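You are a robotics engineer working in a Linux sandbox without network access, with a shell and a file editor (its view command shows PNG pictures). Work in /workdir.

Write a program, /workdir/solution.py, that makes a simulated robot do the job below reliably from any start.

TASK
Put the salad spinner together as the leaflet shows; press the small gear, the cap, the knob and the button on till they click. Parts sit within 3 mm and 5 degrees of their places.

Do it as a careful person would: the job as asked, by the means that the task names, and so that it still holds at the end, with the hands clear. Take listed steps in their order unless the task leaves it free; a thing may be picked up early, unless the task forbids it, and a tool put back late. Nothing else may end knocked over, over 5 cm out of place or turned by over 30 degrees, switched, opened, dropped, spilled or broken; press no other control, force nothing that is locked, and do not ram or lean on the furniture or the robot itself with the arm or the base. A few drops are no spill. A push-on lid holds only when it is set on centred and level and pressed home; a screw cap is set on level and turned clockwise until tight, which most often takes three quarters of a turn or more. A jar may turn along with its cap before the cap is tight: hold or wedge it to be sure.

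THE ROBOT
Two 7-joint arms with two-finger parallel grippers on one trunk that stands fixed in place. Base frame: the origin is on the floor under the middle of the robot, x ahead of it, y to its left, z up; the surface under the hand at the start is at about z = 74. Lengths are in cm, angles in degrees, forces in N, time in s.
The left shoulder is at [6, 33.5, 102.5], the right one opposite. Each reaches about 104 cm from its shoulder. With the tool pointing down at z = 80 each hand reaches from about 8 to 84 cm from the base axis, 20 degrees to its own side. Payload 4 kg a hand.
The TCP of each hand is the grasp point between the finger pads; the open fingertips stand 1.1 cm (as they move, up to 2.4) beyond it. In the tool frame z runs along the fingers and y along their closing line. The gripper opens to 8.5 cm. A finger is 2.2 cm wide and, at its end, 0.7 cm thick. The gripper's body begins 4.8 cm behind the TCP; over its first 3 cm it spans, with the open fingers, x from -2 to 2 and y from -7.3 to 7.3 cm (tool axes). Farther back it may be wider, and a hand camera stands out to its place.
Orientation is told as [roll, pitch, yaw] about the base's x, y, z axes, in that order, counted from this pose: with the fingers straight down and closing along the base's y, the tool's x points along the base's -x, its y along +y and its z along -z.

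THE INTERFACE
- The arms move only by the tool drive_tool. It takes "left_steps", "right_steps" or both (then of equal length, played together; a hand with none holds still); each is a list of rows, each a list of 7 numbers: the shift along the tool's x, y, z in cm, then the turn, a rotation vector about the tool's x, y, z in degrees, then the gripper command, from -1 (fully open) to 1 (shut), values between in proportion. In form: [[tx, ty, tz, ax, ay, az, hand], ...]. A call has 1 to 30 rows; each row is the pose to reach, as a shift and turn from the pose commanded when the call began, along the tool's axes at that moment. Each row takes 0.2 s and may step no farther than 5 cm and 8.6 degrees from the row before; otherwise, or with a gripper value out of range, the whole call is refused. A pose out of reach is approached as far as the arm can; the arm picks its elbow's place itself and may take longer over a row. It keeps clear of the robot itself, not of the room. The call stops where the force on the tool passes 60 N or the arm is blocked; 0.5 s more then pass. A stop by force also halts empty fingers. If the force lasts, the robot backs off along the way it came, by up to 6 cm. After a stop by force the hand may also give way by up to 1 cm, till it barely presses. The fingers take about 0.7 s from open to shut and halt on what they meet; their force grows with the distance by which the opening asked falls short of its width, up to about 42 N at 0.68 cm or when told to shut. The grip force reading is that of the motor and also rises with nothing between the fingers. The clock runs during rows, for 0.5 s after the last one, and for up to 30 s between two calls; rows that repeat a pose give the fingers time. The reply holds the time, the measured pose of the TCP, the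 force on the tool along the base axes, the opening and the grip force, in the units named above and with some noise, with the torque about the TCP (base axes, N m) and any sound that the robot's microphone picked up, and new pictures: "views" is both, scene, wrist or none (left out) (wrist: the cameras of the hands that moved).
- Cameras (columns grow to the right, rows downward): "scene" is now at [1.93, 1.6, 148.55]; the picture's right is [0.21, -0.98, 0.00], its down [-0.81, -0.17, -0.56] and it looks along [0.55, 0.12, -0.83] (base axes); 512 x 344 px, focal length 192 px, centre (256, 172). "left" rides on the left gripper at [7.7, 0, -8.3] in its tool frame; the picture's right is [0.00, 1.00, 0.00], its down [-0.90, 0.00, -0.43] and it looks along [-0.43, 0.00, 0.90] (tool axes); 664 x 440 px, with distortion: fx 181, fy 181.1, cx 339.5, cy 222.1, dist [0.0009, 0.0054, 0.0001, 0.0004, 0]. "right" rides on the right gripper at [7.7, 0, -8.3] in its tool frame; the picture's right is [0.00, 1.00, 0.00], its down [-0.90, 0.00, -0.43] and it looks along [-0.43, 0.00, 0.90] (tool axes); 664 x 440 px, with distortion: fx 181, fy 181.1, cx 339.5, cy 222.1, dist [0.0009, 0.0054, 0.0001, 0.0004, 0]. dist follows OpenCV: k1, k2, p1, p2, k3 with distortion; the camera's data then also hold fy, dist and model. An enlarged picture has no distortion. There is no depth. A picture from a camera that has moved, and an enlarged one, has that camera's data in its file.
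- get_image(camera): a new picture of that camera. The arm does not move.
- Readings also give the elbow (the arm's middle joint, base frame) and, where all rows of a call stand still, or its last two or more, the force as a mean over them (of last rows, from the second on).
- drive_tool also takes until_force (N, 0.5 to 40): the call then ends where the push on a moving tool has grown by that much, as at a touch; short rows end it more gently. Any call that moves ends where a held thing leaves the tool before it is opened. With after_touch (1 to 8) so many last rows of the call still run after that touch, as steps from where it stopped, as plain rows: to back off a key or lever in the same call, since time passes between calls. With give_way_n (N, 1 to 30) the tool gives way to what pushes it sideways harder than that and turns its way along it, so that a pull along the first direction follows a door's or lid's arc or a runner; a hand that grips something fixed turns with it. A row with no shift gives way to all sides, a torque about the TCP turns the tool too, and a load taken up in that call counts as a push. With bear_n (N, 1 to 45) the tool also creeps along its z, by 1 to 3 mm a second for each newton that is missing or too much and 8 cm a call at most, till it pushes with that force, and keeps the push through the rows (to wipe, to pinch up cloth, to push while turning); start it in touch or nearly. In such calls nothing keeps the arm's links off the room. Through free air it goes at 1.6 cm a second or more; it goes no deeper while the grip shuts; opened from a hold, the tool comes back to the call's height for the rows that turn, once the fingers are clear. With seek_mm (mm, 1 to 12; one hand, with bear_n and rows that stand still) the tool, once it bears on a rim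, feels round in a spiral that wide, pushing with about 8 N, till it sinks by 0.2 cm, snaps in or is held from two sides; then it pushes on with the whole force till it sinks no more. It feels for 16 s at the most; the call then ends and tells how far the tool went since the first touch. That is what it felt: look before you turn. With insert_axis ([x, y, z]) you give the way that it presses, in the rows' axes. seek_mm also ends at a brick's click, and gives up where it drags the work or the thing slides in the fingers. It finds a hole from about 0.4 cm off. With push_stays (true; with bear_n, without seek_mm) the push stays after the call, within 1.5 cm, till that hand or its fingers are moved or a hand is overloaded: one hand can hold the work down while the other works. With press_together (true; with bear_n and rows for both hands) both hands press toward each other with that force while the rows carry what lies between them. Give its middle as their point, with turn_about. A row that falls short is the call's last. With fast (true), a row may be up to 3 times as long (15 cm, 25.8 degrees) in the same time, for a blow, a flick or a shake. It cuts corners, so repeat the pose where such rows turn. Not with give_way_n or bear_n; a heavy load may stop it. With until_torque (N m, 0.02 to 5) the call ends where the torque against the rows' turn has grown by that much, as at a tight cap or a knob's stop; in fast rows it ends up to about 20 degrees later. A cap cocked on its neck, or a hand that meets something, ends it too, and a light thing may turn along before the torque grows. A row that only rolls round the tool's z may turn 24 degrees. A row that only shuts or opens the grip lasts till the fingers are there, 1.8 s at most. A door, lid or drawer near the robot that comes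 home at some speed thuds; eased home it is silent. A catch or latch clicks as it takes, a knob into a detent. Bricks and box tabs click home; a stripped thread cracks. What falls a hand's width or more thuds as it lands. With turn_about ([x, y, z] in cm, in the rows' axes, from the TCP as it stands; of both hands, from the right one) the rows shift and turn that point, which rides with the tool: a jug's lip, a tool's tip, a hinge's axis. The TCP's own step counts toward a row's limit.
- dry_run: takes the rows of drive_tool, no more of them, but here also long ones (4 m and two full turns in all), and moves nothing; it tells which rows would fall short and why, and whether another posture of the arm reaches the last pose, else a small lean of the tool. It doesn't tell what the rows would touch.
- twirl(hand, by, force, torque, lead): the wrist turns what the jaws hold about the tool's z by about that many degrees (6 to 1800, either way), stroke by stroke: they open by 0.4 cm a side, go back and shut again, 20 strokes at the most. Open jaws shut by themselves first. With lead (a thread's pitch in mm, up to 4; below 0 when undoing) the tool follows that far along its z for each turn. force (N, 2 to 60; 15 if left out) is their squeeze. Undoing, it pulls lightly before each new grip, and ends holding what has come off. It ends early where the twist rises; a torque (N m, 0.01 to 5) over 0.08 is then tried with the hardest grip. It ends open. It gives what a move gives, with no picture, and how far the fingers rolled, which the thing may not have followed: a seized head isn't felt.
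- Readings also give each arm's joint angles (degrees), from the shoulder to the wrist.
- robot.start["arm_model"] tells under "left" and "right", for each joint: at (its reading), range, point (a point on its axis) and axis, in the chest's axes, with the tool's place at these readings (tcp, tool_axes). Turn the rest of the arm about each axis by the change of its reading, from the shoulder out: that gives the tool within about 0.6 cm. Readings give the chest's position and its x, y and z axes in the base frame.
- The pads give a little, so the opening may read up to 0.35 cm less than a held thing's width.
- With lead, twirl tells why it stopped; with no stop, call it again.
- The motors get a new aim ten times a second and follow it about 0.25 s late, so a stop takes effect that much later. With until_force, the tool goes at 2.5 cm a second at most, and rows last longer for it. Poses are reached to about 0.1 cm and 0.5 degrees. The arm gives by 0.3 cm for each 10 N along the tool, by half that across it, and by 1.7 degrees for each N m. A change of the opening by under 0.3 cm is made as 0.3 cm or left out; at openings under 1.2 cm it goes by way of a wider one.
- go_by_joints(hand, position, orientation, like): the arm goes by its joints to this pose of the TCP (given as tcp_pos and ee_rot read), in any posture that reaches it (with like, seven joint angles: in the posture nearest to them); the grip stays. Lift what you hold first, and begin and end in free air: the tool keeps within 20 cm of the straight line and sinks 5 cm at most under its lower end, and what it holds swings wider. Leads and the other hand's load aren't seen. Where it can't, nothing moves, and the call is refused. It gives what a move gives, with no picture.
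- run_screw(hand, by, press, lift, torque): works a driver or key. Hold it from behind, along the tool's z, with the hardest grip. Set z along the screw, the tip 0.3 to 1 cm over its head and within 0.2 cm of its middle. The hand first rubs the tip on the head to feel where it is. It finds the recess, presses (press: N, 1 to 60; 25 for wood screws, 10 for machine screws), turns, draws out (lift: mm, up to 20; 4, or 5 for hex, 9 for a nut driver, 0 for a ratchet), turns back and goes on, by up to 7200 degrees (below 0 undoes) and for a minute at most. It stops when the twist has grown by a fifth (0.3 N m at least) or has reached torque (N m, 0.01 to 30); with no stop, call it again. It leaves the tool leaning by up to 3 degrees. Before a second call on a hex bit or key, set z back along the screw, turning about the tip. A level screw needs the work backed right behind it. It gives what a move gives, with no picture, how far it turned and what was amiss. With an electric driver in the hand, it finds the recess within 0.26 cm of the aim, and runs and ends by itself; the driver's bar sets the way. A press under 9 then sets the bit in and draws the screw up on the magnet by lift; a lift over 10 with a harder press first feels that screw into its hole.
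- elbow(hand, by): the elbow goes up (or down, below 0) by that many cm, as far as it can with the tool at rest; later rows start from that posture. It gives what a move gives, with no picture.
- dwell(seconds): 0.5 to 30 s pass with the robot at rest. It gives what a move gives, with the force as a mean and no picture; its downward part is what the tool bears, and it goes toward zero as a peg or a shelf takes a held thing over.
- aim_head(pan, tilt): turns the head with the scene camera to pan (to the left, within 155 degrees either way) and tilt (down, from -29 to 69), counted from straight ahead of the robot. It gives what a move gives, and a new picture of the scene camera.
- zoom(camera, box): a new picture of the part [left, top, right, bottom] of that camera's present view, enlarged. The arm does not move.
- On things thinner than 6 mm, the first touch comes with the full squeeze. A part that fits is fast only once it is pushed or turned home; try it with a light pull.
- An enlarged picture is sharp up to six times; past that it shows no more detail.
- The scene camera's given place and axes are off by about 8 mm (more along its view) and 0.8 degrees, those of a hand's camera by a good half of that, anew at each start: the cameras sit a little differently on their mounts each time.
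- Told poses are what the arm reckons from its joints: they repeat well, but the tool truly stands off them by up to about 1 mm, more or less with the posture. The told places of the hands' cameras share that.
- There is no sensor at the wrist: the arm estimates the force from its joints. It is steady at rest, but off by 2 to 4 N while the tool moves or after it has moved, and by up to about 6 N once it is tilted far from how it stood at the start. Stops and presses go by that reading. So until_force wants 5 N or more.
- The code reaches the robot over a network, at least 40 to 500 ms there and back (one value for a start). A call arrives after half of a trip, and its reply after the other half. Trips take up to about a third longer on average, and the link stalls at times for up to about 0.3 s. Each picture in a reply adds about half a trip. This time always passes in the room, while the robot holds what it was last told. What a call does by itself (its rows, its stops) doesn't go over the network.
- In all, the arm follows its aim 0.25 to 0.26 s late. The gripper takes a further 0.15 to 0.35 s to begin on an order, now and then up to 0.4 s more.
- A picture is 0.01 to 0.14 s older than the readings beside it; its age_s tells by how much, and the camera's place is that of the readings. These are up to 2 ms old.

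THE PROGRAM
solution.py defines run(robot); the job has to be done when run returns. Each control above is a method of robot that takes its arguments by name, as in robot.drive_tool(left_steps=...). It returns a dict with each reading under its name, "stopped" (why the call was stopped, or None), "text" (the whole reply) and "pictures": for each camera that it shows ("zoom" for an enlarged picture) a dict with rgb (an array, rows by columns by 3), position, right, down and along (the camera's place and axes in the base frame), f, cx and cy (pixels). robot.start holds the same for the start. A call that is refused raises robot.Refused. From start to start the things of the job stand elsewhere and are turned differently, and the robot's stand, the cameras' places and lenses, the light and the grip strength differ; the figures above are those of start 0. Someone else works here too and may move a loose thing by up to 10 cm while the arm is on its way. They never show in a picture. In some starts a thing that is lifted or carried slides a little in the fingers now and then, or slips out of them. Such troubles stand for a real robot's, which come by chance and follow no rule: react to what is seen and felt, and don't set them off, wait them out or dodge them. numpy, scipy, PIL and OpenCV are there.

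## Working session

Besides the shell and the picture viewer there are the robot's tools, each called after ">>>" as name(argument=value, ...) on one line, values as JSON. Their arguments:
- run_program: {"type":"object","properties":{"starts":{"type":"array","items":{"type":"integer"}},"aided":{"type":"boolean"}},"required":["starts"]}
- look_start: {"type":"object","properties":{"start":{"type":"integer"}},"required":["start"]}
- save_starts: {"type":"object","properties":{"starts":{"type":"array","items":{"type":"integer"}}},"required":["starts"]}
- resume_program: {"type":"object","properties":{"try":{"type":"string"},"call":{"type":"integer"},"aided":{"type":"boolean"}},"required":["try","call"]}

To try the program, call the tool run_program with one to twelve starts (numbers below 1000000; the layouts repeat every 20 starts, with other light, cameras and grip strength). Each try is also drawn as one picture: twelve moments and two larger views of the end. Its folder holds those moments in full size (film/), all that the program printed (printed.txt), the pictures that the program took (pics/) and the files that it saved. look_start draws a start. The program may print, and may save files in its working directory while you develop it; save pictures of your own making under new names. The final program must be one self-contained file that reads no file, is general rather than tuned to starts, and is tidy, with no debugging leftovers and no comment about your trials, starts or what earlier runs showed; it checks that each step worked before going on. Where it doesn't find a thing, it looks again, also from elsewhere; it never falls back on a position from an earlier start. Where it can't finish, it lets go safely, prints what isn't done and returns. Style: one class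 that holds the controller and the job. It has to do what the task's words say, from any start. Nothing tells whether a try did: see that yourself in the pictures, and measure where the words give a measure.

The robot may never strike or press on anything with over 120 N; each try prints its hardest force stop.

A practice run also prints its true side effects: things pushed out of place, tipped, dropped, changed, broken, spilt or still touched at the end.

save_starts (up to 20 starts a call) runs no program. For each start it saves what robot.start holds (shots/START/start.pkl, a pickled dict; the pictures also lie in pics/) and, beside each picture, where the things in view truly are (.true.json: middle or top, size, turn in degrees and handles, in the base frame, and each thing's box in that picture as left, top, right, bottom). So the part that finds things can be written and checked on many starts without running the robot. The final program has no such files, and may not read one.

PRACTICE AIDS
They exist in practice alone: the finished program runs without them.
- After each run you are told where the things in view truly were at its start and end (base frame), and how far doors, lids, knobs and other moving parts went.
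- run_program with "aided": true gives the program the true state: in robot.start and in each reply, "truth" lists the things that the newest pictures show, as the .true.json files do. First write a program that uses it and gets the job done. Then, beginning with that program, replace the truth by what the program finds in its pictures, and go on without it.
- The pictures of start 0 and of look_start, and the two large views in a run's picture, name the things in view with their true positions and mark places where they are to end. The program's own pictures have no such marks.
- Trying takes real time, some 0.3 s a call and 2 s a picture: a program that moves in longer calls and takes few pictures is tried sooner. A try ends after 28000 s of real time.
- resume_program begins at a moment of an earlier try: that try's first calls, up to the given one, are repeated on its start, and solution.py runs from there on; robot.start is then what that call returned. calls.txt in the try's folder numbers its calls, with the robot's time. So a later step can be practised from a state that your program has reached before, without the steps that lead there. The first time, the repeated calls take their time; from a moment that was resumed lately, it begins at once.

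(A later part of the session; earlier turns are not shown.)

```bash
cd /workdir; cat src/m_motion.py src/n_seeing.py
```

```text
class SpinnerJob:
    """The controller of both arms and the assembly job.

    One hand works at a time while the other rests.  A step that goes wrong raises RuntimeError;
    the job then frees the hand, looks again and repeats the step.
    """

    def __init__(self, robot):
        self.robot = robot
        self.reading = robot.start
        self.hand = "left"
        self.yaw = {hand: robot.start[hand + "_ee_rot"][2] for hand in SIDE}
        self.grip = {hand: -1.0 for hand in SIDE}
        self.mount = {camera: np.zeros(6) for camera in (*SIDE, "scene")}
        self.lens = {hand: self.lens_of(robot.start["pictures"][hand], self.tool(hand)) for hand in SIDE}
        self.calibrated = set()
        self.wood = {}
        self.table = None
        self.work_area = None
        self.leaflet = np.zeros((0, 3))
        self.where = {}
        self.measured = set()
        self.built = []
        self.clicked = set()
        self.held = None
        self.floor = {}
        self.step = None
        self.attempt = 0
        self.mishaps = Counter()

    # ------------------------------------------------------------------------------- readings
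    def pose(self, hand=None):
        hand = hand or self.hand
        return np.array([*self.reading[hand + "_tcp_pos"], *self.reading[hand + "_ee_rot"][:2],
                         self.yaw[hand]], float)

    def tool(self, hand=None):
        return tool_frame(self.pose(hand))

    def opening(self):
        return float(self.reading[self.hand + "_gripper_width"])

    def upward_force(self):
        return float(self.reading[self.hand + "_force"][2])

    def note(self, reply):
        """Keep a reply's readings, with the yaws counted on through whole turns, and its click."""
        self.reading = reply
        for hand in SIDE:
            self.yaw[hand] += wrap(reply[hand + "_ee_rot"][2] - self.yaw[hand])
        if any(sound in str(reply.get("heard")) for sound in ("snap", "click")):
            self.clicked.add(self.step)
        return reply

    # --------------------------------------------------------------------------------- motion
    def rows(self, poses):
        here, rows, last = inverse(self.tool()), [], np.zeros(3)
        for pose in poses:
            there = compose(here, tool_frame(pose))
            rotvec = Rotation.from_matrix(there.R).as_rotvec(degrees=True)
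            other_way = rotvec * (1 - 360 / max(np.linalg.norm(rotvec), 1e-9))
            last = min(rotvec, other_way, key=lambda v: np.linalg.norm(v - last) + 1e3 * (not v.any()))
            rows.append([*map(float, there.p), *map(float, last), self.grip[self.hand]])
        return rows

    def drive(self, rows, **options):
        return self.note(self.robot.drive_tool(**{self.hand + "_steps": rows}, **options))

    def move(self, *poses, step=3.5, **options):
        """Go through the poses along straight lines; tell whether nothing stopped the tool."""
        path = between([self.pose(), *poses], step, 7.5)
        while path:
            turned = np.abs(np.array(path)[:, 3:] - self.pose()[3:]).sum(axis=1)
            count = min([30, *np.flatnonzero(turned > 160)[:1]])
            if self.drive(self.rows(path[:count]), **options)["stopped"]:
                return False
            path = path[count:]
            if path and np.linalg.norm((path[0] - self.pose())[:3]) > 4.8:
                path = between([self.pose(), path[0]], step, 7.5) + path[1:]
        return True

    def go(self, *poses, within=0.4, **options):
        """Go through the poses in free air and end within so many cm of the last."""
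        for _ in range(4):
            if not self.move(*poses, **options):
                raise RuntimeError("a move was stopped: " + self.reading["stopped"])
            miss, poses = np.abs(self.pose() - poses[-1]), poses[-1:]
            if miss[:3].max() < within and miss[3:].max() < 0.2 + 4 * within:
                return
        if miss[:3].max() > 0.4 or miss[3:].max() > 2:
            raise RuntimeError("a pose was out of reach")

    def feel(self, pose, force=7):
        """Creep to the pose until the tool meets something; give the distance that is left."""
        self.move(pose, step=0.25, until_force=force)
        return float(np.linalg.norm((self.pose() - pose)[:3]))

    def set_opening(self, width):
        self.grip[self.hand] = float(np.clip(1 - 2 * width / FULL_OPENING, -1, 1))
        self.drive([[0.0] * 6 + [self.grip[self.hand]]] * 3)

    def standing(self, *ignored):
        """The frames of the known parts, but for those named and the one in the hand."""
        ignored = (*ignored, self.held and self.held.name)
        return {name: frame for name, frame in self.where.items() if name not in ignored}

    def obstacles(self, *ignored):
        """Points on all that stands about."""
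        parts = [place(frame, SURFACES[name]) for name, frame in self.standing(*ignored).items()]
        return np.vstack([self.leaflet, np.zeros((1, 3)), *parts])

    def is_free(self, tool, obstacles, margin):
        """Whether the hand and its load keep this far from the obstacles, and above loose parts."""
        tallest = max([1.0 if self.held else 3.3,
                       *(PARTS[name].height for name in self.standing(*self.built))])
        lowest = place(tool, hand_corners(self.opening()))[..., 2].min()
        gap = hand_gap(tool, self.opening(), obstacles)
        if self.held:
            load = compose(tool, self.held.frame)
            lowest = min(lowest, lowest_point(self.held.name, load))
            gap = min(gap, part_gap(self.held.name, load, obstacles))
        return gap > margin and lowest > TABLE + tallest + 1.2

    def route(self, start, goal):
        """The poses that lead from over the start to over the goal, above all obstacles."""
        obstacles = self.obstacles()
        for height in np.arange(max(start[2], goal[2]), 116, 1.5):
            up, over = raised(self.hand, start, height), raised(self.hand, goal, height)
            path = [up, *between([up, over], 1.5, 7)]
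            if all(self.is_free(tool_frame(pose), obstacles, 2.0) for pose in path):
                return self.lowered(path, obstacles, start[2], goal[2]) if self.held else [up, over]
        raise RuntimeError("there is no free way")

    def lowered(self, path, obstacles, first, last):
        """The level path let down as far as the obstacles allow, with gentle slopes."""
        path, index = np.array(path), np.arange(len(path))
        for pose in path:
            below = moved(tool_frame(pose), -0.75 * UP)
            while reaches(self.hand, below) and self.is_free(below, obstacles, 2.0):
                pose[2], below = below.p[2], moved(below, -0.75 * UP)
        path[[0, -1], 2] = np.maximum(path[[0, -1], 2], [first, last])
        path[:, 2] = np.max(path[:, 2] - 2.0 * np.maximum(np.abs(index[:, None] - index) - 1, 0), axis=1)
        return list(path)

    def travel(self, tool, within=0.4):
        """Go to the tool frame over everything in the way, and come down to it with care."""
        if self.reading[self.hand + "_elbow"][2] < SHOULDER_HEIGHT + 5:
            self.note(self.robot.elbow(hand=self.hand, by=15))
        goal, step = pose_of(self.hand, tool), 1.6 if self.held else 3.5
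        path = self.route(self.pose(), goal)
        if path[-1][2] > goal[2] + 0.5:
            self.go(path[0], *path, within=1.0, step=step)
            self.go(goal, within=within, step=1.0, until_force=14)
        else:
            self.go(path[0], *path[:-1], goal, within=within, step=step)

    def can_follow(self, tools):
        """Ask the arm whether it can go from here to each of the tool frames in turn."""
        poses = [self.pose()]
        for tool in tools:
            goal = pose_of(self.hand, tool)
            height = max(poses[-1][2], goal[2]) + 6
            poses += [raised(self.hand, poses[-1], height), raised(self.hand, goal, height), goal]
        reply = self.robot.dry_run(**{self.hand + "_steps": self.rows(between(poses, 100, 45)[:30])})
        return "every row is in reach" in reply["text"]

    def rest(self):
        """Draw the hand back to its side and bring the arm into its usual posture."""
        rest, shoulder = REST_POSE[self.hand], SHOULDER[self.hand]
        if np.abs(self.pose() - rest).max() < 2:
            return
        for ahead in (0, 5, 10):
            here = self.pose() + [ahead, 0, 0, 0, 0, 0]
            above = raised(self.hand, here * [1, 1, 1, 0, 0, 1], max(here[2], rest[2]))
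            nearer = np.array([*shoulder + 38 * unit(here[:2] - shoulder), 108, *above[3:]])
            self.move(raised(self.hand, here, min(here[2] + 12, above[2])), above, above, nearer)
            if self.pose()[2] > rest[2] - 3:
                break
        else:
            raise RuntimeError("the hand could not be drawn back")
        self.note(self.robot.go_by_joints(hand=self.hand, position=rest[:3].tolist(),
                                          orientation=rest[3:].tolist(), like=REST_JOINTS))
        self.yaw[self.hand] = rest[5] + wrap(self.yaw[self.hand] - rest[5])

    def use(self, hand):
        """Work with this hand from now on; tell whether that is a change."""
        if hand == self.hand:
            return False
        self.rest()
        self.hand = hand
        return True

    def use_nearest(self, *points):
        """Change hands if the points are out of easy reach and the other hand is better placed."""
        def strain(hand):
            spans = [np.linalg.norm(point[:2] - SHOULDER[hand]) for point in points]
            return (max(66, *spans, *(90 - span for span in spans)) - (hand == self.hand)
                    + 3 * int(self.mishaps[self.step, hand]))
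        return self.use(min(SIDE, key=strain))


    # -------------------------------------------------------------------------------- cameras
    @staticmethod
    def lens_of(picture, carrier):
        """A camera's data in the frame that carries it."""
        axes = np.array([picture["right"], picture["down"], picture["along"]], float)
        return SimpleNamespace(eye=local(carrier, picture["position"]), axes=axes @ carrier.R,
                               f=picture["f"], centre=np.array([picture["cx"], picture["cy"]]),
                               size=np.array(picture["rgb"].shape[1::-1], float))

    def look(self, centre, radius, camera=None):
        """An enlarged picture of the ball about the centre, as far as the camera sees it."""
        camera = camera or self.hand
        lens, tool = self.lens[camera], self.tool() if camera in SIDE else None
        middle = (np.asarray(centre) if tool is None else local(tool, centre)) - lens.eye
        ball = middle @ lens.axes.T + radius * np.array([[1, 0, 0], [0, 1, 0], [-1, 0, 0], [0, -1, 0]])
        pixels = np.clip(ball[:, :2] / np.maximum(ball[:, 2:], 1.0) * lens.f + lens.centre, 0, lens.size)
        low, high = pixels.min(axis=0), pixels.max(axis=0)
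        half = lens.size / 2 * min(max(*(1.15 * (high - low) / lens.size), 1 / MAX_ZOOM), 1)
        mid = np.clip((low + high) / 2, half, lens.size - half)
        box = [int(round(v)) for v in (*(mid - half), *(mid + half))]
        picture = self.robot.zoom(camera=camera, box=box)["pictures"]["zoom"]
        return make_view(picture, self.mount[camera], tool, self.opening())

    def view_from(self, tool):
        """What the hand camera's view would be with the tool in this frame, without a picture."""
        lens = self.lens[self.hand]
        return SimpleNamespace(**{**vars(lens), "eye": place(tool, lens.eye), "axes": lens.axes @ tool.R.T},
                               tool=tool, opening=self.opening())

    def others(self, name):
        """The shapes and frames of the measured parts that may hide some of this one."""
        return [(SHAPES[other], frame) for other, frame in self.standing(name).items()
                if other in self.measured and np.linalg.norm(frame.p - self.where[name].p) < 25]

    def viewpoints(self, name, distance, R=None, twist=None):
        """Two tool frames that show the part well and from far apart."""
        part, lens, middle = PARTS[name], self.lens[self.hand], middle_of(name, self.where[name])
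        obstacles, others = self.obstacles(), self.others(name)
        if R is None:
            twist = twist or (90, 125, 55, 160)[self.attempt % 4]
            yaw = azimuth(middle[:2] - SHOULDER[self.hand]) + SIDE[self.hand] * twist
            R = tool_frame([0, 0, 0, 0, 0, yaw]).R
        probes = middle + (part.height / 2 + 0.1) * UP + np.array(
            [share * part.radius * heading(angle) for share in (0.3, 1.05) for angle in range(0, 360, 30)])
        options = []
        for extra, slant, bearing in itertools.product((0, 4, 9, 15), (14, 27, 40), range(0, 360, 30)):
            way = turn_z(bearing) @ turn([0, np.radians(slant), 0]) @ UP
            eye = middle + (distance + extra) * way
            tool = Frame(R, eye - R @ lens.eye)
            if reaches(self.hand, tool) and self.is_free(tool, obstacles, 2.5):
                view = self.view_from(tool)
                margin = in_picture(view, project(view, probes), 40).mean()
                seen = in_sight(view, probes, others).mean()
                options.append((seen + 0.3 * margin - 0.012 * extra, way, tool))
        if len(options) < 2:
            return []
        pair = max(itertools.combinations(options, 2), key=lambda pair: pair[0][0] + pair[1][0]
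                   - max(pair[0][1] @ pair[1][1], 0.55) * 1.5)
        return sorted((tool for _, _, tool in pair), key=lambda t: np.linalg.norm(t.p - self.tool().p))

    def views_of(self, name, doubt, distance=None, **attitude):
        """Two pictures of the part, whose place is known within the doubt; none if it is too far."""
        part, views = PARTS[name], []
        radius = np.hypot(part.radius, part.height / 2)
        for tool in self.viewpoints(name, distance or 16 + 1.1 * radius, **attitude):
            self.travel(tool, within=1.0)
            views.append(self.look(middle_of(name, self.where[name]), radius + doubt))
        return views

    # ---------------------------------------------------------------------------------- finding
    def survey(self):
        """Look over the table with the head camera; give the possible places of every part."""
        self.rest()
        picture = self.robot.aim_head(pan=0, tilt=56)["pictures"]["scene"]
        self.lens["scene"] = self.lens_of(picture, upright(0, 0, 0))
        wide = make_view(picture, self.mount["scene"])
        views = [wide] + [self.look([48, y, TABLE], 25, "scene") for y in (-28, 30)]
        plan = plan_view(views, wood_colour(wide))
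        leaflet = leaflet_area(plan)
        self.leaflet, self.table = leaflet_points(leaflet), table_area(plan) & ~leaflet
        found = {}
        for name in SURVEY_ORDER:
            small = [frames[0].p for other, frames in found.items() if frames and is_small(other)]
            near = np.median(small, axis=0) if small else None
            found[name] = sightings(plan, name, self.table, self.where, near)
            if name == "bowl" and len(found[name]) > 1 and not self.built:
                view = self.look(np.mean([frame.p for frame in found[name]], axis=0), 25, "scene")
                found[name].sort(key=lambda frame: -merit(fit_large([view], "bowl", frame)))
            if found[name] and name not in self.measured and name not in self.built:
                self.where[name] = found[name][0]
        return found

    def scan(self, point):
        """Look down on the table about the point with the hand camera."""
        outward = point[:2] - SHOULDER[self.hand]
        span, yaw = np.linalg.norm(outward), azimuth(outward) + SIDE[self.hand] * 90
        R = tool_frame([0, 0, 0, 0, 0, yaw]).R
        eye = np.array([*SHOULDER[self.hand] + np.clip(span, 34, 60) * unit(outward), TABLE + 29])
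        tool, obstacles = Frame(R, eye - R @ self.lens[self.hand].eye), self.obstacles()
        while not self.is_free(tool, obstacles, 3.0) and tool.p[2] < 112:
            tool = moved(tool, UP)
        self.travel(tool, within=1.0)
        view = self.look([*point[:2], TABLE], 20)
        self.wood.setdefault(self.hand, wood_colour(view))
        return view

    def places_in(self, view, name, point):
        """Where the view suggests that the part is, on the table or on top of the spinner."""
        wood, known = self.wood[self.hand], self.standing(name)
        if name in self.built:
            return sightings(plan_view([view], wood, self.where[name].p[2]), name, self.table, {}, point)
        found = sightings(plan_view([view], wood), name, self.table, known, point)
        if self.built:
            top = self.where[self.top_part()]
            plan = plan_view([view], wood, top.p[2] + 1)
            spinner = np.linalg.norm(MAP_GRID - top.p[:2], axis=2) < PARTS["lid"].radius
            above = [frame for frame in sightings(plan, name, spinner, known)
                     if np.linalg.norm(frame.p - top.p) < PARTS["lid"].radius]
            found = above + found if np.linalg.norm((point - top.p)[:2]) < 10 else found + above
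        return found

    def points_to_search(self, name):
        if name in self.where:
            yield self.where[name].p
        for frame in self.survey()[name]:
            yield frame.p
        for y, x in itertools.product((-32, -6, 20, 44), (34, 60)):
            yield np.array([x, y, TABLE])

    def search(self, name, check, any_hand=True):
        """Look for the part, ever farther afield, until the check accepts a place."""
        tried = []
        for point in self.points_to_search(name):
            if any_hand:
                self.use_nearest(point)
            for frame in self.places_in(self.scan(point), name, point):
                if all(np.linalg.norm(frame.p - other.p) > 2 for other in tried):
                    tried.append(frame)
                    before = dict(self.where)
                    self.suppose(name, frame)
                    if check(name):
                        return
                    self.where = before
            if len(tried) > 7:
                break
        raise RuntimeError(f"the {name} was not found")

    def locate(self, name):
        """Measure the part with the working hand, wherever it is now."""
        if name not in self.where or not self.measure(name):
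            self.measured.discard(name)
            self.search(name, self.measure)

    def calibrate(self, name):
        """Find how the hand camera sits on its mount, from a flat part that lies on the table."""
        views = self.views_of(name, 2.5, twist=45)
        views += self.views_of(name, 2.5, distance=20, twist=135)
        views += self.views_of(name, 2.5, twist=225)
        if len(views) < 4:
            return False
        fit = fit_large(views, name, self.where[name], rise=1e-3, tilt=0.01, mount=np.zeros(6))
        if fit.support < 0.45:
            return False
        self.mount[self.hand] = fit.mount
        self.record(name, fit.frame)
        return True

    # -------------------------------------------------------------------------------- measuring
    def top_part(self):
        """The large part that is uppermost on the spinner."""
        return [name for name in self.built if PARTS[name].radius > 5][-1]

    def suppose(self, name, frame):
        """Take the part to be in this frame; the parts built together with it move along."""
        if name in self.built:
            shift = (frame.p - self.where[name].p) * [1, 1, 0]
            self.where.update({other: moved(self.where[other], shift) for other in self.built})
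        self.where[name] = frame

    def record(self, name, frame):
        self.suppose(name, frame)
        self.measured.add(name)

    def measure(self, name):
        """Fit the part near its recorded place; tell whether the pictures bear the fit out."""
        views, guess = self.views_of(name, 1.5 if name in self.measured else 3.0), self.where[name]
        if not views:
            return False
        others = self.others(name)
        if is_small(name):
            middle = middle_of(name, guess)
            fits = [either_end(views, name, guess, others, 0.08)] if name in self.measured else []
            for centre in colour_centre(views, self.wood[self.hand], name, middle), middle:
                if not any(is_sound(fit, 0.7) for fit in fits):
                    fits.append(search_pose(views, name, centre, others))
            fit = max(fits, key=merit)
        else:
            fit = fit_large(views, name, guess, others, rise=0.005 if name == "bowl" else 0.4)
        if is_sound(fit):
            self.record(name, fit.frame)
        return is_sound(fit)

    def spinner_shape(self):
        """The uppermost large part with all that is built on it, as one shape in its frame."""
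        top = self.top_part()
        return [SimpleNamespace(**{**vars(solid), "at": local(self.where[top], place(frame, solid.at))})
                for name, frame in self.where.items() if name in self.built[self.built.index(top):]
                for solid in SHAPES[name]]

    def measure_base(self, name, attitude):
        """Measure the built part that this one goes on, with the tool in the given attitude."""
        base, top = STEPS[name].base, self.top_part()
        target = top if base in self.built[:self.built.index(top)] else base
        views = self.views_of(target, 1.5, R=attitude) or self.views_of(target, 1.5)
        whole = views and fit_shape(views, self.spinner_shape(), self.where[top], (1, 1, 0.2, 1, 3), 1.2)
        if not views or not is_sound(whole):
            self.measured.discard(top)
            raise RuntimeError("the spinner is no longer where it was")
        self.record(top, whole.frame)
        fit = fit_large(views, base, self.where[base], self.others(base), shift=0.15, rise=0.2, tilt=1)
        if is_sound(fit):
            self.where[base] = fit.frame

    def check_spinner(self):
        """Make sure that the spinner has stayed in place, as far as the hand's load lets it be seen."""
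        top, load = self.top_part(), (SHAPES[self.held.name], self.where[self.held.name])
        view = self.look(middle_of(top, self.where[top]), PARTS[top].radius + 2)
        fit = fit_shape([view], self.spinner_shape(), self.where[top], (0.2, 0.2, 0.1, 0.5, 1), 0.2, [load])
        if fit.expected > 40 and (fit.support < 0.42 or np.linalg.norm(fit.frame.p - self.where[top].p) > 0.7):
            self.measured.discard(top)
            raise RuntimeError("the spinner is no longer where it was")

    def fit_here(self, name, guess, alternatives=()):
        """Fit the part in one picture from where the hand is, else from the alternative guesses."""
        part, others = PARTS[name], self.others(name)
        view = self.look(middle_of(name, guess), np.hypot(part.radius, part.height / 2) + 1.2)

        def fit_from(frame, leeway):
            return fit_shape([view], SHAPES[name], frame, (leeway,) * 3 + (12 * leeway,) * 2, leeway,
                             others, windows=(9, 7, 5, 4, 3, 2))

        near, wider = fit_from(guess, 0.15), [fit_from(guess, 0.9)]
        if not is_sound(near, 0.7):
            wider += [fit_from(frame, 0.45) for frame in alternatives]
        best = max(wider, key=merit)
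        return best if merit(best) > merit(near) + 0.05 * near.expected else near
```

```bash
cd /workdir; cat src/p_job.py src/z_run.py; cat dev/build.sh dev/ed.py dev/dbg.py dev/rec.py
```

```text
    # --------------------------------------------------------------------------------- planning
    def seat(self, name):
        """The upright frame of the part once it is in its place."""
        step = STEPS[name]
        base = self.where[step.base]
        entry = place(base, np.add(step.seat, step.depth * UP))
        return upright(*entry - step.depth * UP, azimuth(base.R[:, 0]) + CRANK_ANGLE)

    def is_seated(self, name, gap=0.35):
        """Whether the part's recorded frame is that of its place, but for a gap under it."""
        offset = self.where[name].p - self.seat(name).p
        return np.hypot(*offset[:2]) < 0.4 and abs(offset[2]) < gap and tilt_of(self.where[name]) < 5

    def free_spots(self, name):
        """Points of the bare table, well apart, where the part can be set down."""
        part = self.where[name].p
        inward = unit(self.where["bowl"].p[:2] - part[:2])
        plan = plan_view([self.scan(part + [*8 * inward, 0])], self.wood[self.hand])
        bare = cv2.morphologyEx(np.uint8(plan.maps["wood"] > 0.5), cv2.MORPH_CLOSE, np.ones((3, 3)))
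        room = cv2.distanceTransform(bare * self.table, cv2.DIST_L2, 5) / MAP_SCALE - PARTS[name].radius
        room, points = (room * self.work_area)[::8, ::8], plan.points[::8, ::8] - UP
        span, way, spinner = (np.linalg.norm(points[..., :2] - point[:2], axis=2)
                              for point in (SHOULDER[self.hand], part, self.where["bowl"].p))
        cost = 0.1 * way + 0.3 * np.abs(span - 52) - np.minimum(room, 8) - np.minimum(spinner, 21)
        spots = []
        for point in points[room > 3][np.argsort(cost[room > 3])]:
            if len(spots) < 8 and all(np.linalg.norm(point - spot) > 6 for spot in spots):
                spots.append(point)
        return spots

    def picks(self, name, leans, play, gap):
        """Grasps of the part as it lies that keep this gap to other things, best first.

        leans gives a cost for each roll and pitch of the tool against the part's axis.
        """
        frame, band, obstacles = self.where[name], BANDS[name], self.obstacles(name)
        middle, others = middle_of(name, frame), self.others(name)
        beside = obstacles[np.linalg.norm(obstacles - middle, axis=1) < 5]
        floor = max(lowest_point(name, frame) + 0.16, self.floor.get(name, 0))
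        spins = np.arange(0, 360, 15) + (azimuth(frame.R[2]) if tilt_of(frame) > 3 else 0)
        chance, options = np.random.default_rng(self.attempt), []
        for (roll, pitch), sign, spin in itertools.product(leans, (1, -1), spins):
            R = tool_frame([0, 0, 0, sign * roll, sign * pitch, spin]).R
            slant = angle_between(frame.R @ R[:, 2], -UP)
            skew = abs(angle_between(frame.R @ R[:, 1], UP) - 90)
            if slant > 50 or skew > (32 if pitch < 40 else 6) or sign < 0 == roll == pitch:
                continue
            best = None
            for grasp in end_grasps(name, R, play) if roll else side_grasps(name, sign * pitch, spin, play):
                if best is None or grasp.hold > best.hold + 0.04:
                    tool = compose(frame, grasp.tool)
                    heights = place(tool, hand_corners(grasp.opening))[..., 2]
                    if (heights[:2].min() > floor and heights[4:].min() > floor + 1
                            and hand_gap(tool, grasp.opening, beside) > gap):
                        best = grasp
            if best:
                tool = compose(frame, best.tool)
                view = self.view_from(moved(tool, -3 * tool.R[:, 2]))
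                before_camera = inverse(best.tool).p[0] * bool(band.x)
                cost = (leans[roll, pitch] + (slant + skew) / 30 - 2 * min(best.hold, 1.1)
                        + abs(twist_of(self.hand, tool) - 130) / 250 + 0.2 * max(before_camera, -2)
                        - is_small(name) * in_sight(view, place(frame, SURFACES[name][::40]), others).mean()
                        + 0.5 * min(self.mishaps[name, self.hand], 3) * chance.random())
                options.append((cost, best))
        own = SURFACES[name][SURFACES[name][:, 2] > band.low]
        for _, grasp in sorted(options, key=lambda option: option[0]):
            tool, opening = compose(frame, grasp.tool), grasp.opening
            path = [moved(tool, -back * tool.R[:, 2]) for back in (0, 1.5, 3)] + [moved(tool, 3 * UP)]
            if hand_gap(grasp.tool, opening, own) > 0.4 * play and all(
                    reaches(self.hand, t) and hand_gap(t, opening, obstacles) > gap for t in path):
                yield grasp

    def puts(self, name, grasp, spots):
        """Frames in which the part so grasped can be let go: on its seat, or else at the spots.

        At a spot it is stood on its base if the grasp allows, or else laid down so that the next
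        grasp can do that.
        """
        obstacles, opening = self.obstacles(name), grasp.width + 1.2
        laid = abs(grasp.pitch) >= 90
        slant = grasp.pitch - np.copysign(90, grasp.pitch) if laid else np.clip(grasp.pitch, -65, 65)
        keyed = name == "large gear" and not spots
        twists = [0] if keyed else [90, 120, 60, 150, 180, 40, 210] + [25, 235] * (not spots)
        places = spots or [self.seat(name).p]
        for i, j in sorted(np.ndindex(len(places), len(twists)), key=sum):
            outward = azimuth(places[i][:2] - SHOULDER[self.hand])
            R = tool_frame([0, 0, 0, 0, slant, outward + SIDE[self.hand] * twists[j]]).R
            goal = self.seat(name) if keyed else Frame(R @ grasp.tool.R.T, places[i])
            if spots:
                goal = moved(goal, (places[i] - middle_of(name, goal)) * [1, 1, 0]
                             + (TABLE - lowest_point(name, goal)) * UP)
                next_twist = SIDE[self.hand] * (azimuth(-goal.R[:, 2]) - outward) % 360
                if part_gap(name, goal, obstacles) < 3 or laid and not 40 < next_twist < 240:
                    continue
            tool = compose(goal, grasp.tool)
            heights = place(tool, hand_corners(opening))[..., 2]
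            if (reaches(self.hand, tool) and reaches(self.hand, moved(tool, 5 * UP))
                    and heights[:2].min() > TABLE + 0.1 and heights[6:].min() > TABLE + 1.5
                    and hand_gap(tool, opening, obstacles) > (1.5 if spots else 0.05)):
                yield goal

    def choose(self, name):
        """A grasp of the part and the frame to bring it to, and whether that is its seat."""
        direct = {(0, 0): 0, (0, 12): 0.8, (0, 24): 1.6}
        standing = {(0, 0): 0, (0, 25): 0.2, (0, 45): 0.3, (0, 55): 0.3, (0, 65): 0.4, (0, 75): 0.9,
                    (0, 85): 1.2}
        lying = {(0, 90): 0, (0, 115): 0, (0, 135): 0, (0, 145): 0, (0, 155): 0}
        if is_small(name):
            lying[90, 0] = 0.5
        roomy, tight = ((0.6, 0.8), (0.6, 0.3)), ((0.4, 0.2), (0.35, 0.02))
        free_spots = functools.cache(self.free_spots)
        for clearances, leans in itertools.product((roomy, tight), (direct, standing, lying)):
            spots = [] if leans is direct else free_spots(name)
            if leans is not direct and not spots:
                continue
            plans = ((grasp, goal) for play, gap in clearances
                     for grasp in self.picks(name, leans, play, gap)
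                     for goal in itertools.islice(self.puts(name, grasp, spots), 2))
            for grasp, goal in itertools.islice(plans, 20):
                if self.can_follow([compose(frame, grasp.tool) for frame in (self.where[name], goal)]):
                    return grasp, goal, leans is direct
        self.mishaps[self.step, self.hand] += 3
        raise RuntimeError(f"there is no way to take the {name}")

    # --------------------------------------------------------------------------------- handling
    def pick(self, name, grasp):
        """Take the part and lift it."""
        frame, width = self.where[name], grasp.width
        tool = compose(frame, grasp.tool)
        self.set_opening(grasp.opening)
        self.travel(moved(tool, -3 * tool.R[:, 2]), within=0.1)
        fit = self.fit_here(name, frame)
        if fit.expected > 25 and (fit.support < 0.35 or np.linalg.norm(fit.frame.p - frame.p) > 0.6):
            raise RuntimeError(f"the {name} is no longer where it was")
        self.go(pose_of(self.hand, moved(tool, -1.5 * tool.R[:, 2])), within=0.06, step=0.5, until_force=10)
        if self.feel(pose_of(self.hand, tool), 8) > 0.25:
            tips = place(self.tool(), hand_corners(self.opening()))[:2, :, 2].min()
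            if tips < TABLE + BOARD_THICKNESS + 0.3:
                self.floor[name] = TABLE + BOARD_THICKNESS + 0.16
            self.move(pose_of(self.hand, moved(tool, -3 * tool.R[:, 2])), step=1.0)
            raise RuntimeError(f"the fingers met something beside the {name}")
        self.set_opening(0)
        if not -0.5 < self.opening() - width < 0.3:
            self.let_go()
            raise RuntimeError(f"the fingers did not close on the {name} as they should")
        self.held = SimpleNamespace(name=name, frame=compose(inverse(self.tool()), frame), taken=frame,
                                    width=width)
        self.floor.pop(name, None)
        self.go(self.pose() + [0, 0, 3, 0, 0, 0], step=0.75)

    def check_grip(self):
        """Measure how the part sits in the fingers now; tell whether that could be seen."""
        name, tool = self.held.name, self.tool()
        if self.opening() < self.held.width - 0.9:
            raise RuntimeError(f"the {name} slipped out")
        self.where[name] = compose(tool, self.held.frame)
        pinch = Frame(tool.R, place(tool, [0, 0, tip_depth(self.opening()) - 0.5]))
        slid = [compose(moved(pinch, -slide * UP), compose(Frame(turn([0, swing, 0]), 0 * UP),
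                                                           compose(inverse(pinch), self.where[name])))
                for slide in (0, 0.7, 1.4, 2.1) for swing in np.radians([0, 7, -7, 14, -14])]
        fit = self.fit_here(name, self.where[name], slid)
        if fit.support > 0.42:
            self.where[name], self.held.frame = fit.frame, compose(inverse(tool), fit.frame)
        return fit.support > 0.42

    def tool_for(self, goal):
        """The tool frame that brings the held part's base and axis to those of the goal."""
        R = self.tool().R @ self.held.frame.R
        return compose(Frame(turn_onto(R[:, 2], goal.R[:, 2]) @ R, goal.p), inverse(self.held.frame))

    def let_go(self):
        """Open the fingers a little and draw them back."""
        self.set_opening(self.opening() + 1.4)
        if self.held:
            self.where[self.held.name], self.held = compose(self.tool(), self.held.frame), None
        tool = self.tool()
        self.move(pose_of(self.hand, moved(tool, -3 * tool.R[:, 2])), step=0.75)

    def put_down(self, goal):
        """Set the held part on the table."""
        name = self.held.name
        self.travel(compose(moved(goal, 3 * UP), inverse(self.held.frame)))
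        self.check_grip()
        self.go(pose_of(self.hand, self.tool_for(moved(goal, 2.5 * UP))), step=0.5, until_force=10)
        if self.feel(pose_of(self.hand, self.tool_for(moved(goal, -0.9 * UP))), 6) < 0.2:
            raise RuntimeError(f"nothing bears the {name} there")
        self.move(self.pose() + [0, 0, 0.1, 0, 0, 0])
        self.let_go()
        self.measured.add(name)

    def set_on(self, goal):
        """Bring the held part to its seat, feel it down all the way and let it go."""
        name = self.held.name
        step, seat = STEPS[name], self.seat(name)
        self.travel(compose(Frame(goal.R, seat.p + (step.depth + 2.5) * UP), inverse(self.held.frame)))
        across = self.tool().R[:, 1]
        ways = np.cross(across, UP), across
        for nudge in [0 * UP, 0 * UP, *(0.18 * k * way for k in (1, -1) for way in ways)]:
            if not self.check_grip():
                raise RuntimeError(f"the {name} does not sit well in the fingers")
            self.check_spinner()
            aim = moved(seat, nudge)
            self.go(pose_of(self.hand, self.tool_for(moved(aim, (step.depth + 0.6) * UP))),
                    within=0.05, step=0.5, until_force=10)
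            down = pose_of(self.hand, self.tool_for(moved(aim, -0.5 * UP)))
            if self.feel(down, 7) < 0.9 or self.feel(down, 13) < 0.9:
                self.let_go()
                return
            self.go(pose_of(self.hand, self.tool_for(moved(aim, (step.depth + 1.5) * UP))), step=0.5)
        raise RuntimeError(f"the {name} did not go down onto its seat")

    def press(self, name):
        """Press the seated part with the shut fingertips until it clicks."""
        top = place(self.where[name], [0, 0, PARTS[name].height])
        self.use_nearest(top)
        self.set_opening(0)
        outward = azimuth(top[:2] - SHOULDER[self.hand])
        for pitch, twist in ((0, 90), (12, 180), (24, 180), (-12, 180)):
            R = tool_frame([0, 0, 0, 0, pitch, outward + SIDE[self.hand] * twist]).R
            tool = Frame(R, top - R @ [-np.sign(pitch) * PAD_HALF_WIDTH, 0, tip_depth(0)])
            if reaches(self.hand, moved(tool, 3 * UP)):
                break
        self.travel(moved(tool, 2.5 * UP), within=0.1)
        if self.feel(pose_of(self.hand, moved(tool, -0.8 * UP)), 6) < 0.2:
            raise RuntimeError(f"the {name} was not under the fingers")
        way, travelled = unit(R[:, 2] - UP) @ R, 0.0
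        while name not in self.clicked and self.upward_force() < PRESS_LIMIT - 2 and travelled < 3:
            length = min(0.3, 0.025 * (PRESS_LIMIT - self.upward_force()))
            self.push(way * length)
            travelled += length
        self.push(way * 0.1)
        self.push(-way * (travelled + 0.5))
        self.go(pose_of(self.hand, moved(tool, 2.5 * UP)), step=1.0)
        if name not in self.clicked:
            raise RuntimeError(f"the {name} did not click")

    def push(self, shift):
        self.drive([[*map(float, share * shift), 0.0, 0.0, 0.0, self.grip[self.hand]]
                    for share in (0.33, 0.67, 1, 1)])

    def recover(self):
        """Set down what the hand still holds and draw the hand back."""
        for action in (self.put_back, self.give_up_load, self.rest):
            try:
                action()
            except (RuntimeError, self.robot.Refused) as trouble:
                print("While freeing the hand:", trouble)

    def put_back(self):
        if self.held and self.opening() > 0.4:
            self.put_down(self.held.taken)

    def give_up_load(self):
        """Open the fingers after a load is lost, and expect the part on the table below."""
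        if self.held:
            name = self.held.name
            self.let_go()
            self.where[name] = upright(*self.where[name].p[:2], TABLE)
            self.measured.discard(name)

    # -------------------------------------------------------------------------------------- job
    def prepare(self):
        """Find the parts, calibrate both hand cameras and measure the bowl."""
        self.survey()
        for hand, name in (("right", "lid"), ("left", "cover")):
            if hand not in self.calibrated:
                self.use(hand)
                self.search(name, self.calibrate, any_hand=False)
                self.calibrated.add(hand)
        self.locate("bowl")
        places = np.array([frame.p[:2] for frame in self.where.values()])
        self.work_area = hull_area((places - MAP_GRID[0, 0]) * MAP_SCALE)
        self.built = ["bowl"]

    def bring(self, name):
        """Take the part to its seat, or at least into a lie from which that can be done."""
        if self.top_part() not in self.measured:
            self.locate(self.top_part())
        self.use_nearest(*(self.where[part].p for part in (name, "bowl") if part in self.where))
        self.locate(name)
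        if self.use_nearest(self.where[name].p, self.where["bowl"].p):
            self.locate(name)
        if not self.is_seated(name):
            for other, frame in self.standing(name, *self.measured).items():
                if np.linalg.norm(frame.p - self.where[name].p) < PARTS[other].radius + 8:
                    self.measure(other)
            grasp, goal, to_seat = self.choose(name)
            if not to_seat:
                self.pick(name, grasp)
                self.put_down(goal)
                self.rest()
                return
            self.measure_base(name, goal.R @ grasp.tool.R)
            self.pick(name, grasp)
            self.set_on(goal)
            self.set_opening(FULL_OPENING)
            if not self.measure(name) or not self.is_seated(name):
                raise RuntimeError(f"the {name} is not on its seat")
        self.built.append(name)

    def missing(self):
        """The parts that are not yet on, or not yet pressed home, in the leaflet's order."""
        return [name for name, step in STEPS.items()
                if name not in self.built or step.clicks and name not in self.clicked]

    def run(self):
        for self.hand in SIDE:
            self.rest()
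        tries = Counter()
        while self.missing():
            self.step = self.missing()[0] if self.built else None
            self.attempt = tries[self.step]
            tries[self.step] += 1
            if self.attempt == MOST_ATTEMPTS or sum(self.mishaps[self.step, h] for h in SIDE) > MOST_MISHAPS:
                break
            try:
                if not self.built:
                    self.prepare()
                elif self.step not in self.built:
                    self.bring(self.step)
                else:
                    self.press(self.step)
            except (RuntimeError, self.robot.Refused) as trouble:
                print("Trying again:", trouble)
                slipped = self.held and self.opening() < 0.4
                self.mishaps[self.step, self.hand] += 0.3 if slipped else 1
                self.recover()
        self.recover()
        missing = ", ".join(self.missing())
        print("Not done: " + missing if missing else "The salad spinner is assembled.")


def run(robot):
    SpinnerJob(robot).run()
#!/bin/bash
# build.sh [extra dev files] -> solution.py
cd /workdir; cat src/[a-y]_*.py > solution.py
if [ $# -eq 0 ]; then cat src/z_*.py >> solution.py; else for f in "$@"; do echo >> solution.py; cat dev/$f >> solution.py; done; fi
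python3 -m py_compile solution.py
def rep(path,*pairs):
    p='/workdir/'+path; s=open(p).read()
    for a,b in zip(pairs[::2],pairs[1::2]):
        assert s.count(a)==1,(path,s.count(a),a[:60])
        s=s.replace(a,b)
    open(p,'w').write(s)
import time as _t, traceback as _tb
TN={'bowl':'spinner bowl','basket':'spinner basket','cover':'basket cover','lid':'spinner lid','small gear':'small gear','large gear':'large gear','cap':'gear cap','knob':'crank knob','button':'brake button'}
_LOG=open('trace.txt','w'); _J=[None]
def _p(*a): print(_J[0].robot._n,_J[0].hand[0],*a,file=_LOG,flush=True)
def _truth(name,frame):
    t=_J[0].robot._T.get(TN[name])
    return '' if not t else f" err {(middle_of(name,frame)-t['centre']).round(2)} T{t['tilt']}"
def _sh(name,f):
    return f"{name} {f.frame.p.round(2)} t{tilt_of(f.frame):.1f} y{azimuth(f.frame.R[:,0]):.0f} sup {f.support:.2f} {f.confirmed:.0f}/{f.expected} st{f.strain:.2f}"+_truth(name,f.frame)
_depth=[0]
def _wrapfit(fn):
    def g(views,name,*a,**k):
        _depth[0]+=1
        try: f=fn(views,name,*a,**k)
        finally: _depth[0]-=1
        if not _depth[0]: _p(fn.__name__,_sh(name,f),'' if f.mount is None else f"mount {np.degrees(f.mount[:3]).round(2)} {f.mount[3:].round(2)}")
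        return f
    return g
_ee=either_end
def either_end(views,name,guess,others,lead=0.0):
    a,b=(refine(views,name,f,others) for f in (guess,frame_about(name,middle_of(name,guess),-guess.R[:,2])))
    _p('  ends %s %.2f'%(name,(merit(a)-merit(b))/max(a.expected,1)))
    return b if merit(b)>merit(a)+lead*a.expected else a
fit_large=_wrapfit(fit_large); search_pose=_wrapfit(search_pose); either_end=_wrapfit(either_end)
_snd=is_sound
def is_sound(fit,*a):
    r=_snd(fit,*a)
    if __import__('sys')._getframe(1).f_code.co_name=='measure_base': _p('  base sound',r,f"{fit.support:.2f} {fit.confirmed:.0f}/{fit.expected}",fit.frame.p.round(2))
    return r
_fs=fit_shape
def fit_shape(*a,**k):
    f=_fs(*a,**k)
    if __import__('sys')._getframe(1).f_code.co_name=='check_spinner': _p(f"  spinner {f.support:.2f}/{f.expected}",(f.frame.p-a[2].p).round(2))
    return f
class D(SpinnerJob):
    def fit_here(s,name,guess,*a,**k):
        f=super().fit_here(name,guess,*a,**k); _p('held' if s.held else 'here',_sh(name,f),'d',((f.frame.p-guess.p)@s.tool().R).round(2),'w',s.opening()); return f
    def feel(s,pose,*a,**k):
        d=super().feel(pose,*a,**k); _p('feel left %.2f'%d,'F',s.reading[s.hand+'_force'],s.reading.get('heard') or ''); return d
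    def push(s,sh):
        super().push(sh); s._pf=getattr(s,'_pf',[])+[f"{s.upward_force():.0f}"+('*' if s.reading.get('heard') else '')]
    def press(s,name):
        s._pf=[]
        try: super().press(name)
        finally: _p('press',name,' '.join(s._pf))
    def choose(s,name):
        t=_t.time(); n=s.robot._n; G,goal,d=super().choose(name); g=G.tool
        _p('plan',name,'seat' if d else f'stage t{tilt_of(goal):.0f}','pick',pose_of(s.hand,compose(s.where[name],g)).round(0),'put',pose_of(s.hand,compose(goal,g)).round(0),'tips',(g.p+g.R[:,2]*tip_depth(G.width)).round(2),f'p{G.pitch} h{G.hold:.2f} o{G.opening-G.width:.1f}',f'{_t.time()-t:.1f}s',s.robot._n-n,'dry'); return G,goal,d
    def survey(s):
        f=super().survey(); _p('survey',' '.join(f"{n[:5]}:{len(v)}"+(f"/{np.linalg.norm((v[0].p-s.robot._T[TN[n]]['centre'])[:2]):.1f}" if v and TN[n] in s.robot._T else '') for n,v in f.items()),'leaf',s.leaflet[:,0].min(initial=999).round()); return f
    def places_in(s,view,name,point):
        f=super().places_in(view,name,point); _p('scan',name,[x.p.round(1).tolist() for x in f],s.robot._T.get(TN[name],{}).get('centre','')); return f
    def bring(s,name):
        _p('STEP',name,'t',s.reading['t']); return super().bring(name)
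    def recover(s):
        if __import__('sys').exc_info()[0]: _p('MISHAP',_tb.format_exc().strip().split('\n')[-1][:200],'@',[f.name for f in _tb.extract_tb(__import__('sys').exc_info()[2])][1:],s.reading[s.hand+'_joint angles'])
        super().recover()
    def is_seated(s,name,*a,**k):
        o=s.where[name].p-s.seat(name).p
        if np.linalg.norm(o)<3: _p('seated?',name,o.round(2),'tilt %.1f'%tilt_of(s.where[name]))
        return super().is_seated(name,*a,**k)
def run(robot):
    j=D(_Rec(robot)); _J[0]=j; t=_t.time()
    try: j.run()
    except Exception: _p(_tb.format_exc()); print('CRASH',_tb.format_exc()[-600:])
    _p('end',f'{_t.time()-t:.0f}s','robot t',j.reading['t'],{k:round(v) for k,v in j.robot._tt.items()})
import pickle as _pk
class _Rec:
    """Development only: logs every call and reply."""
    def __init__(s,robot):
        s._r=robot; s.start=robot.start; s.Refused=robot.Refused; s._f=open('log.pkl','wb'); s._n=0; s._T={}; s._tt={}
        s._dump('start',{},robot.start)
    def _dump(s,name,kw,r):
        for t in r.get('truth',[]): s._T[t['name']]=t
        if 'pictures' in r:
            r={**r,'pictures':{k:{**p,'rgb':cv2.imencode('.jpg',p['rgb'],[1,97,cv2.IMWRITE_JPEG_SAMPLING_FACTOR,cv2.IMWRITE_JPEG_SAMPLING_FACTOR_444])[1]} for k,p in r['pictures'].items()}}
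        _pk.dump((s._n,name,kw,r),s._f); s._f.flush()
    def __getattr__(s,name):
        def f(**kw):
            import time; t=time.time(); r=getattr(s._r,name)(**kw); s._tt[name]=s._tt.get(name,0)+time.time()-t
            s._n+=1
            s._dump(name,kw,r)
            return r
        return f
```

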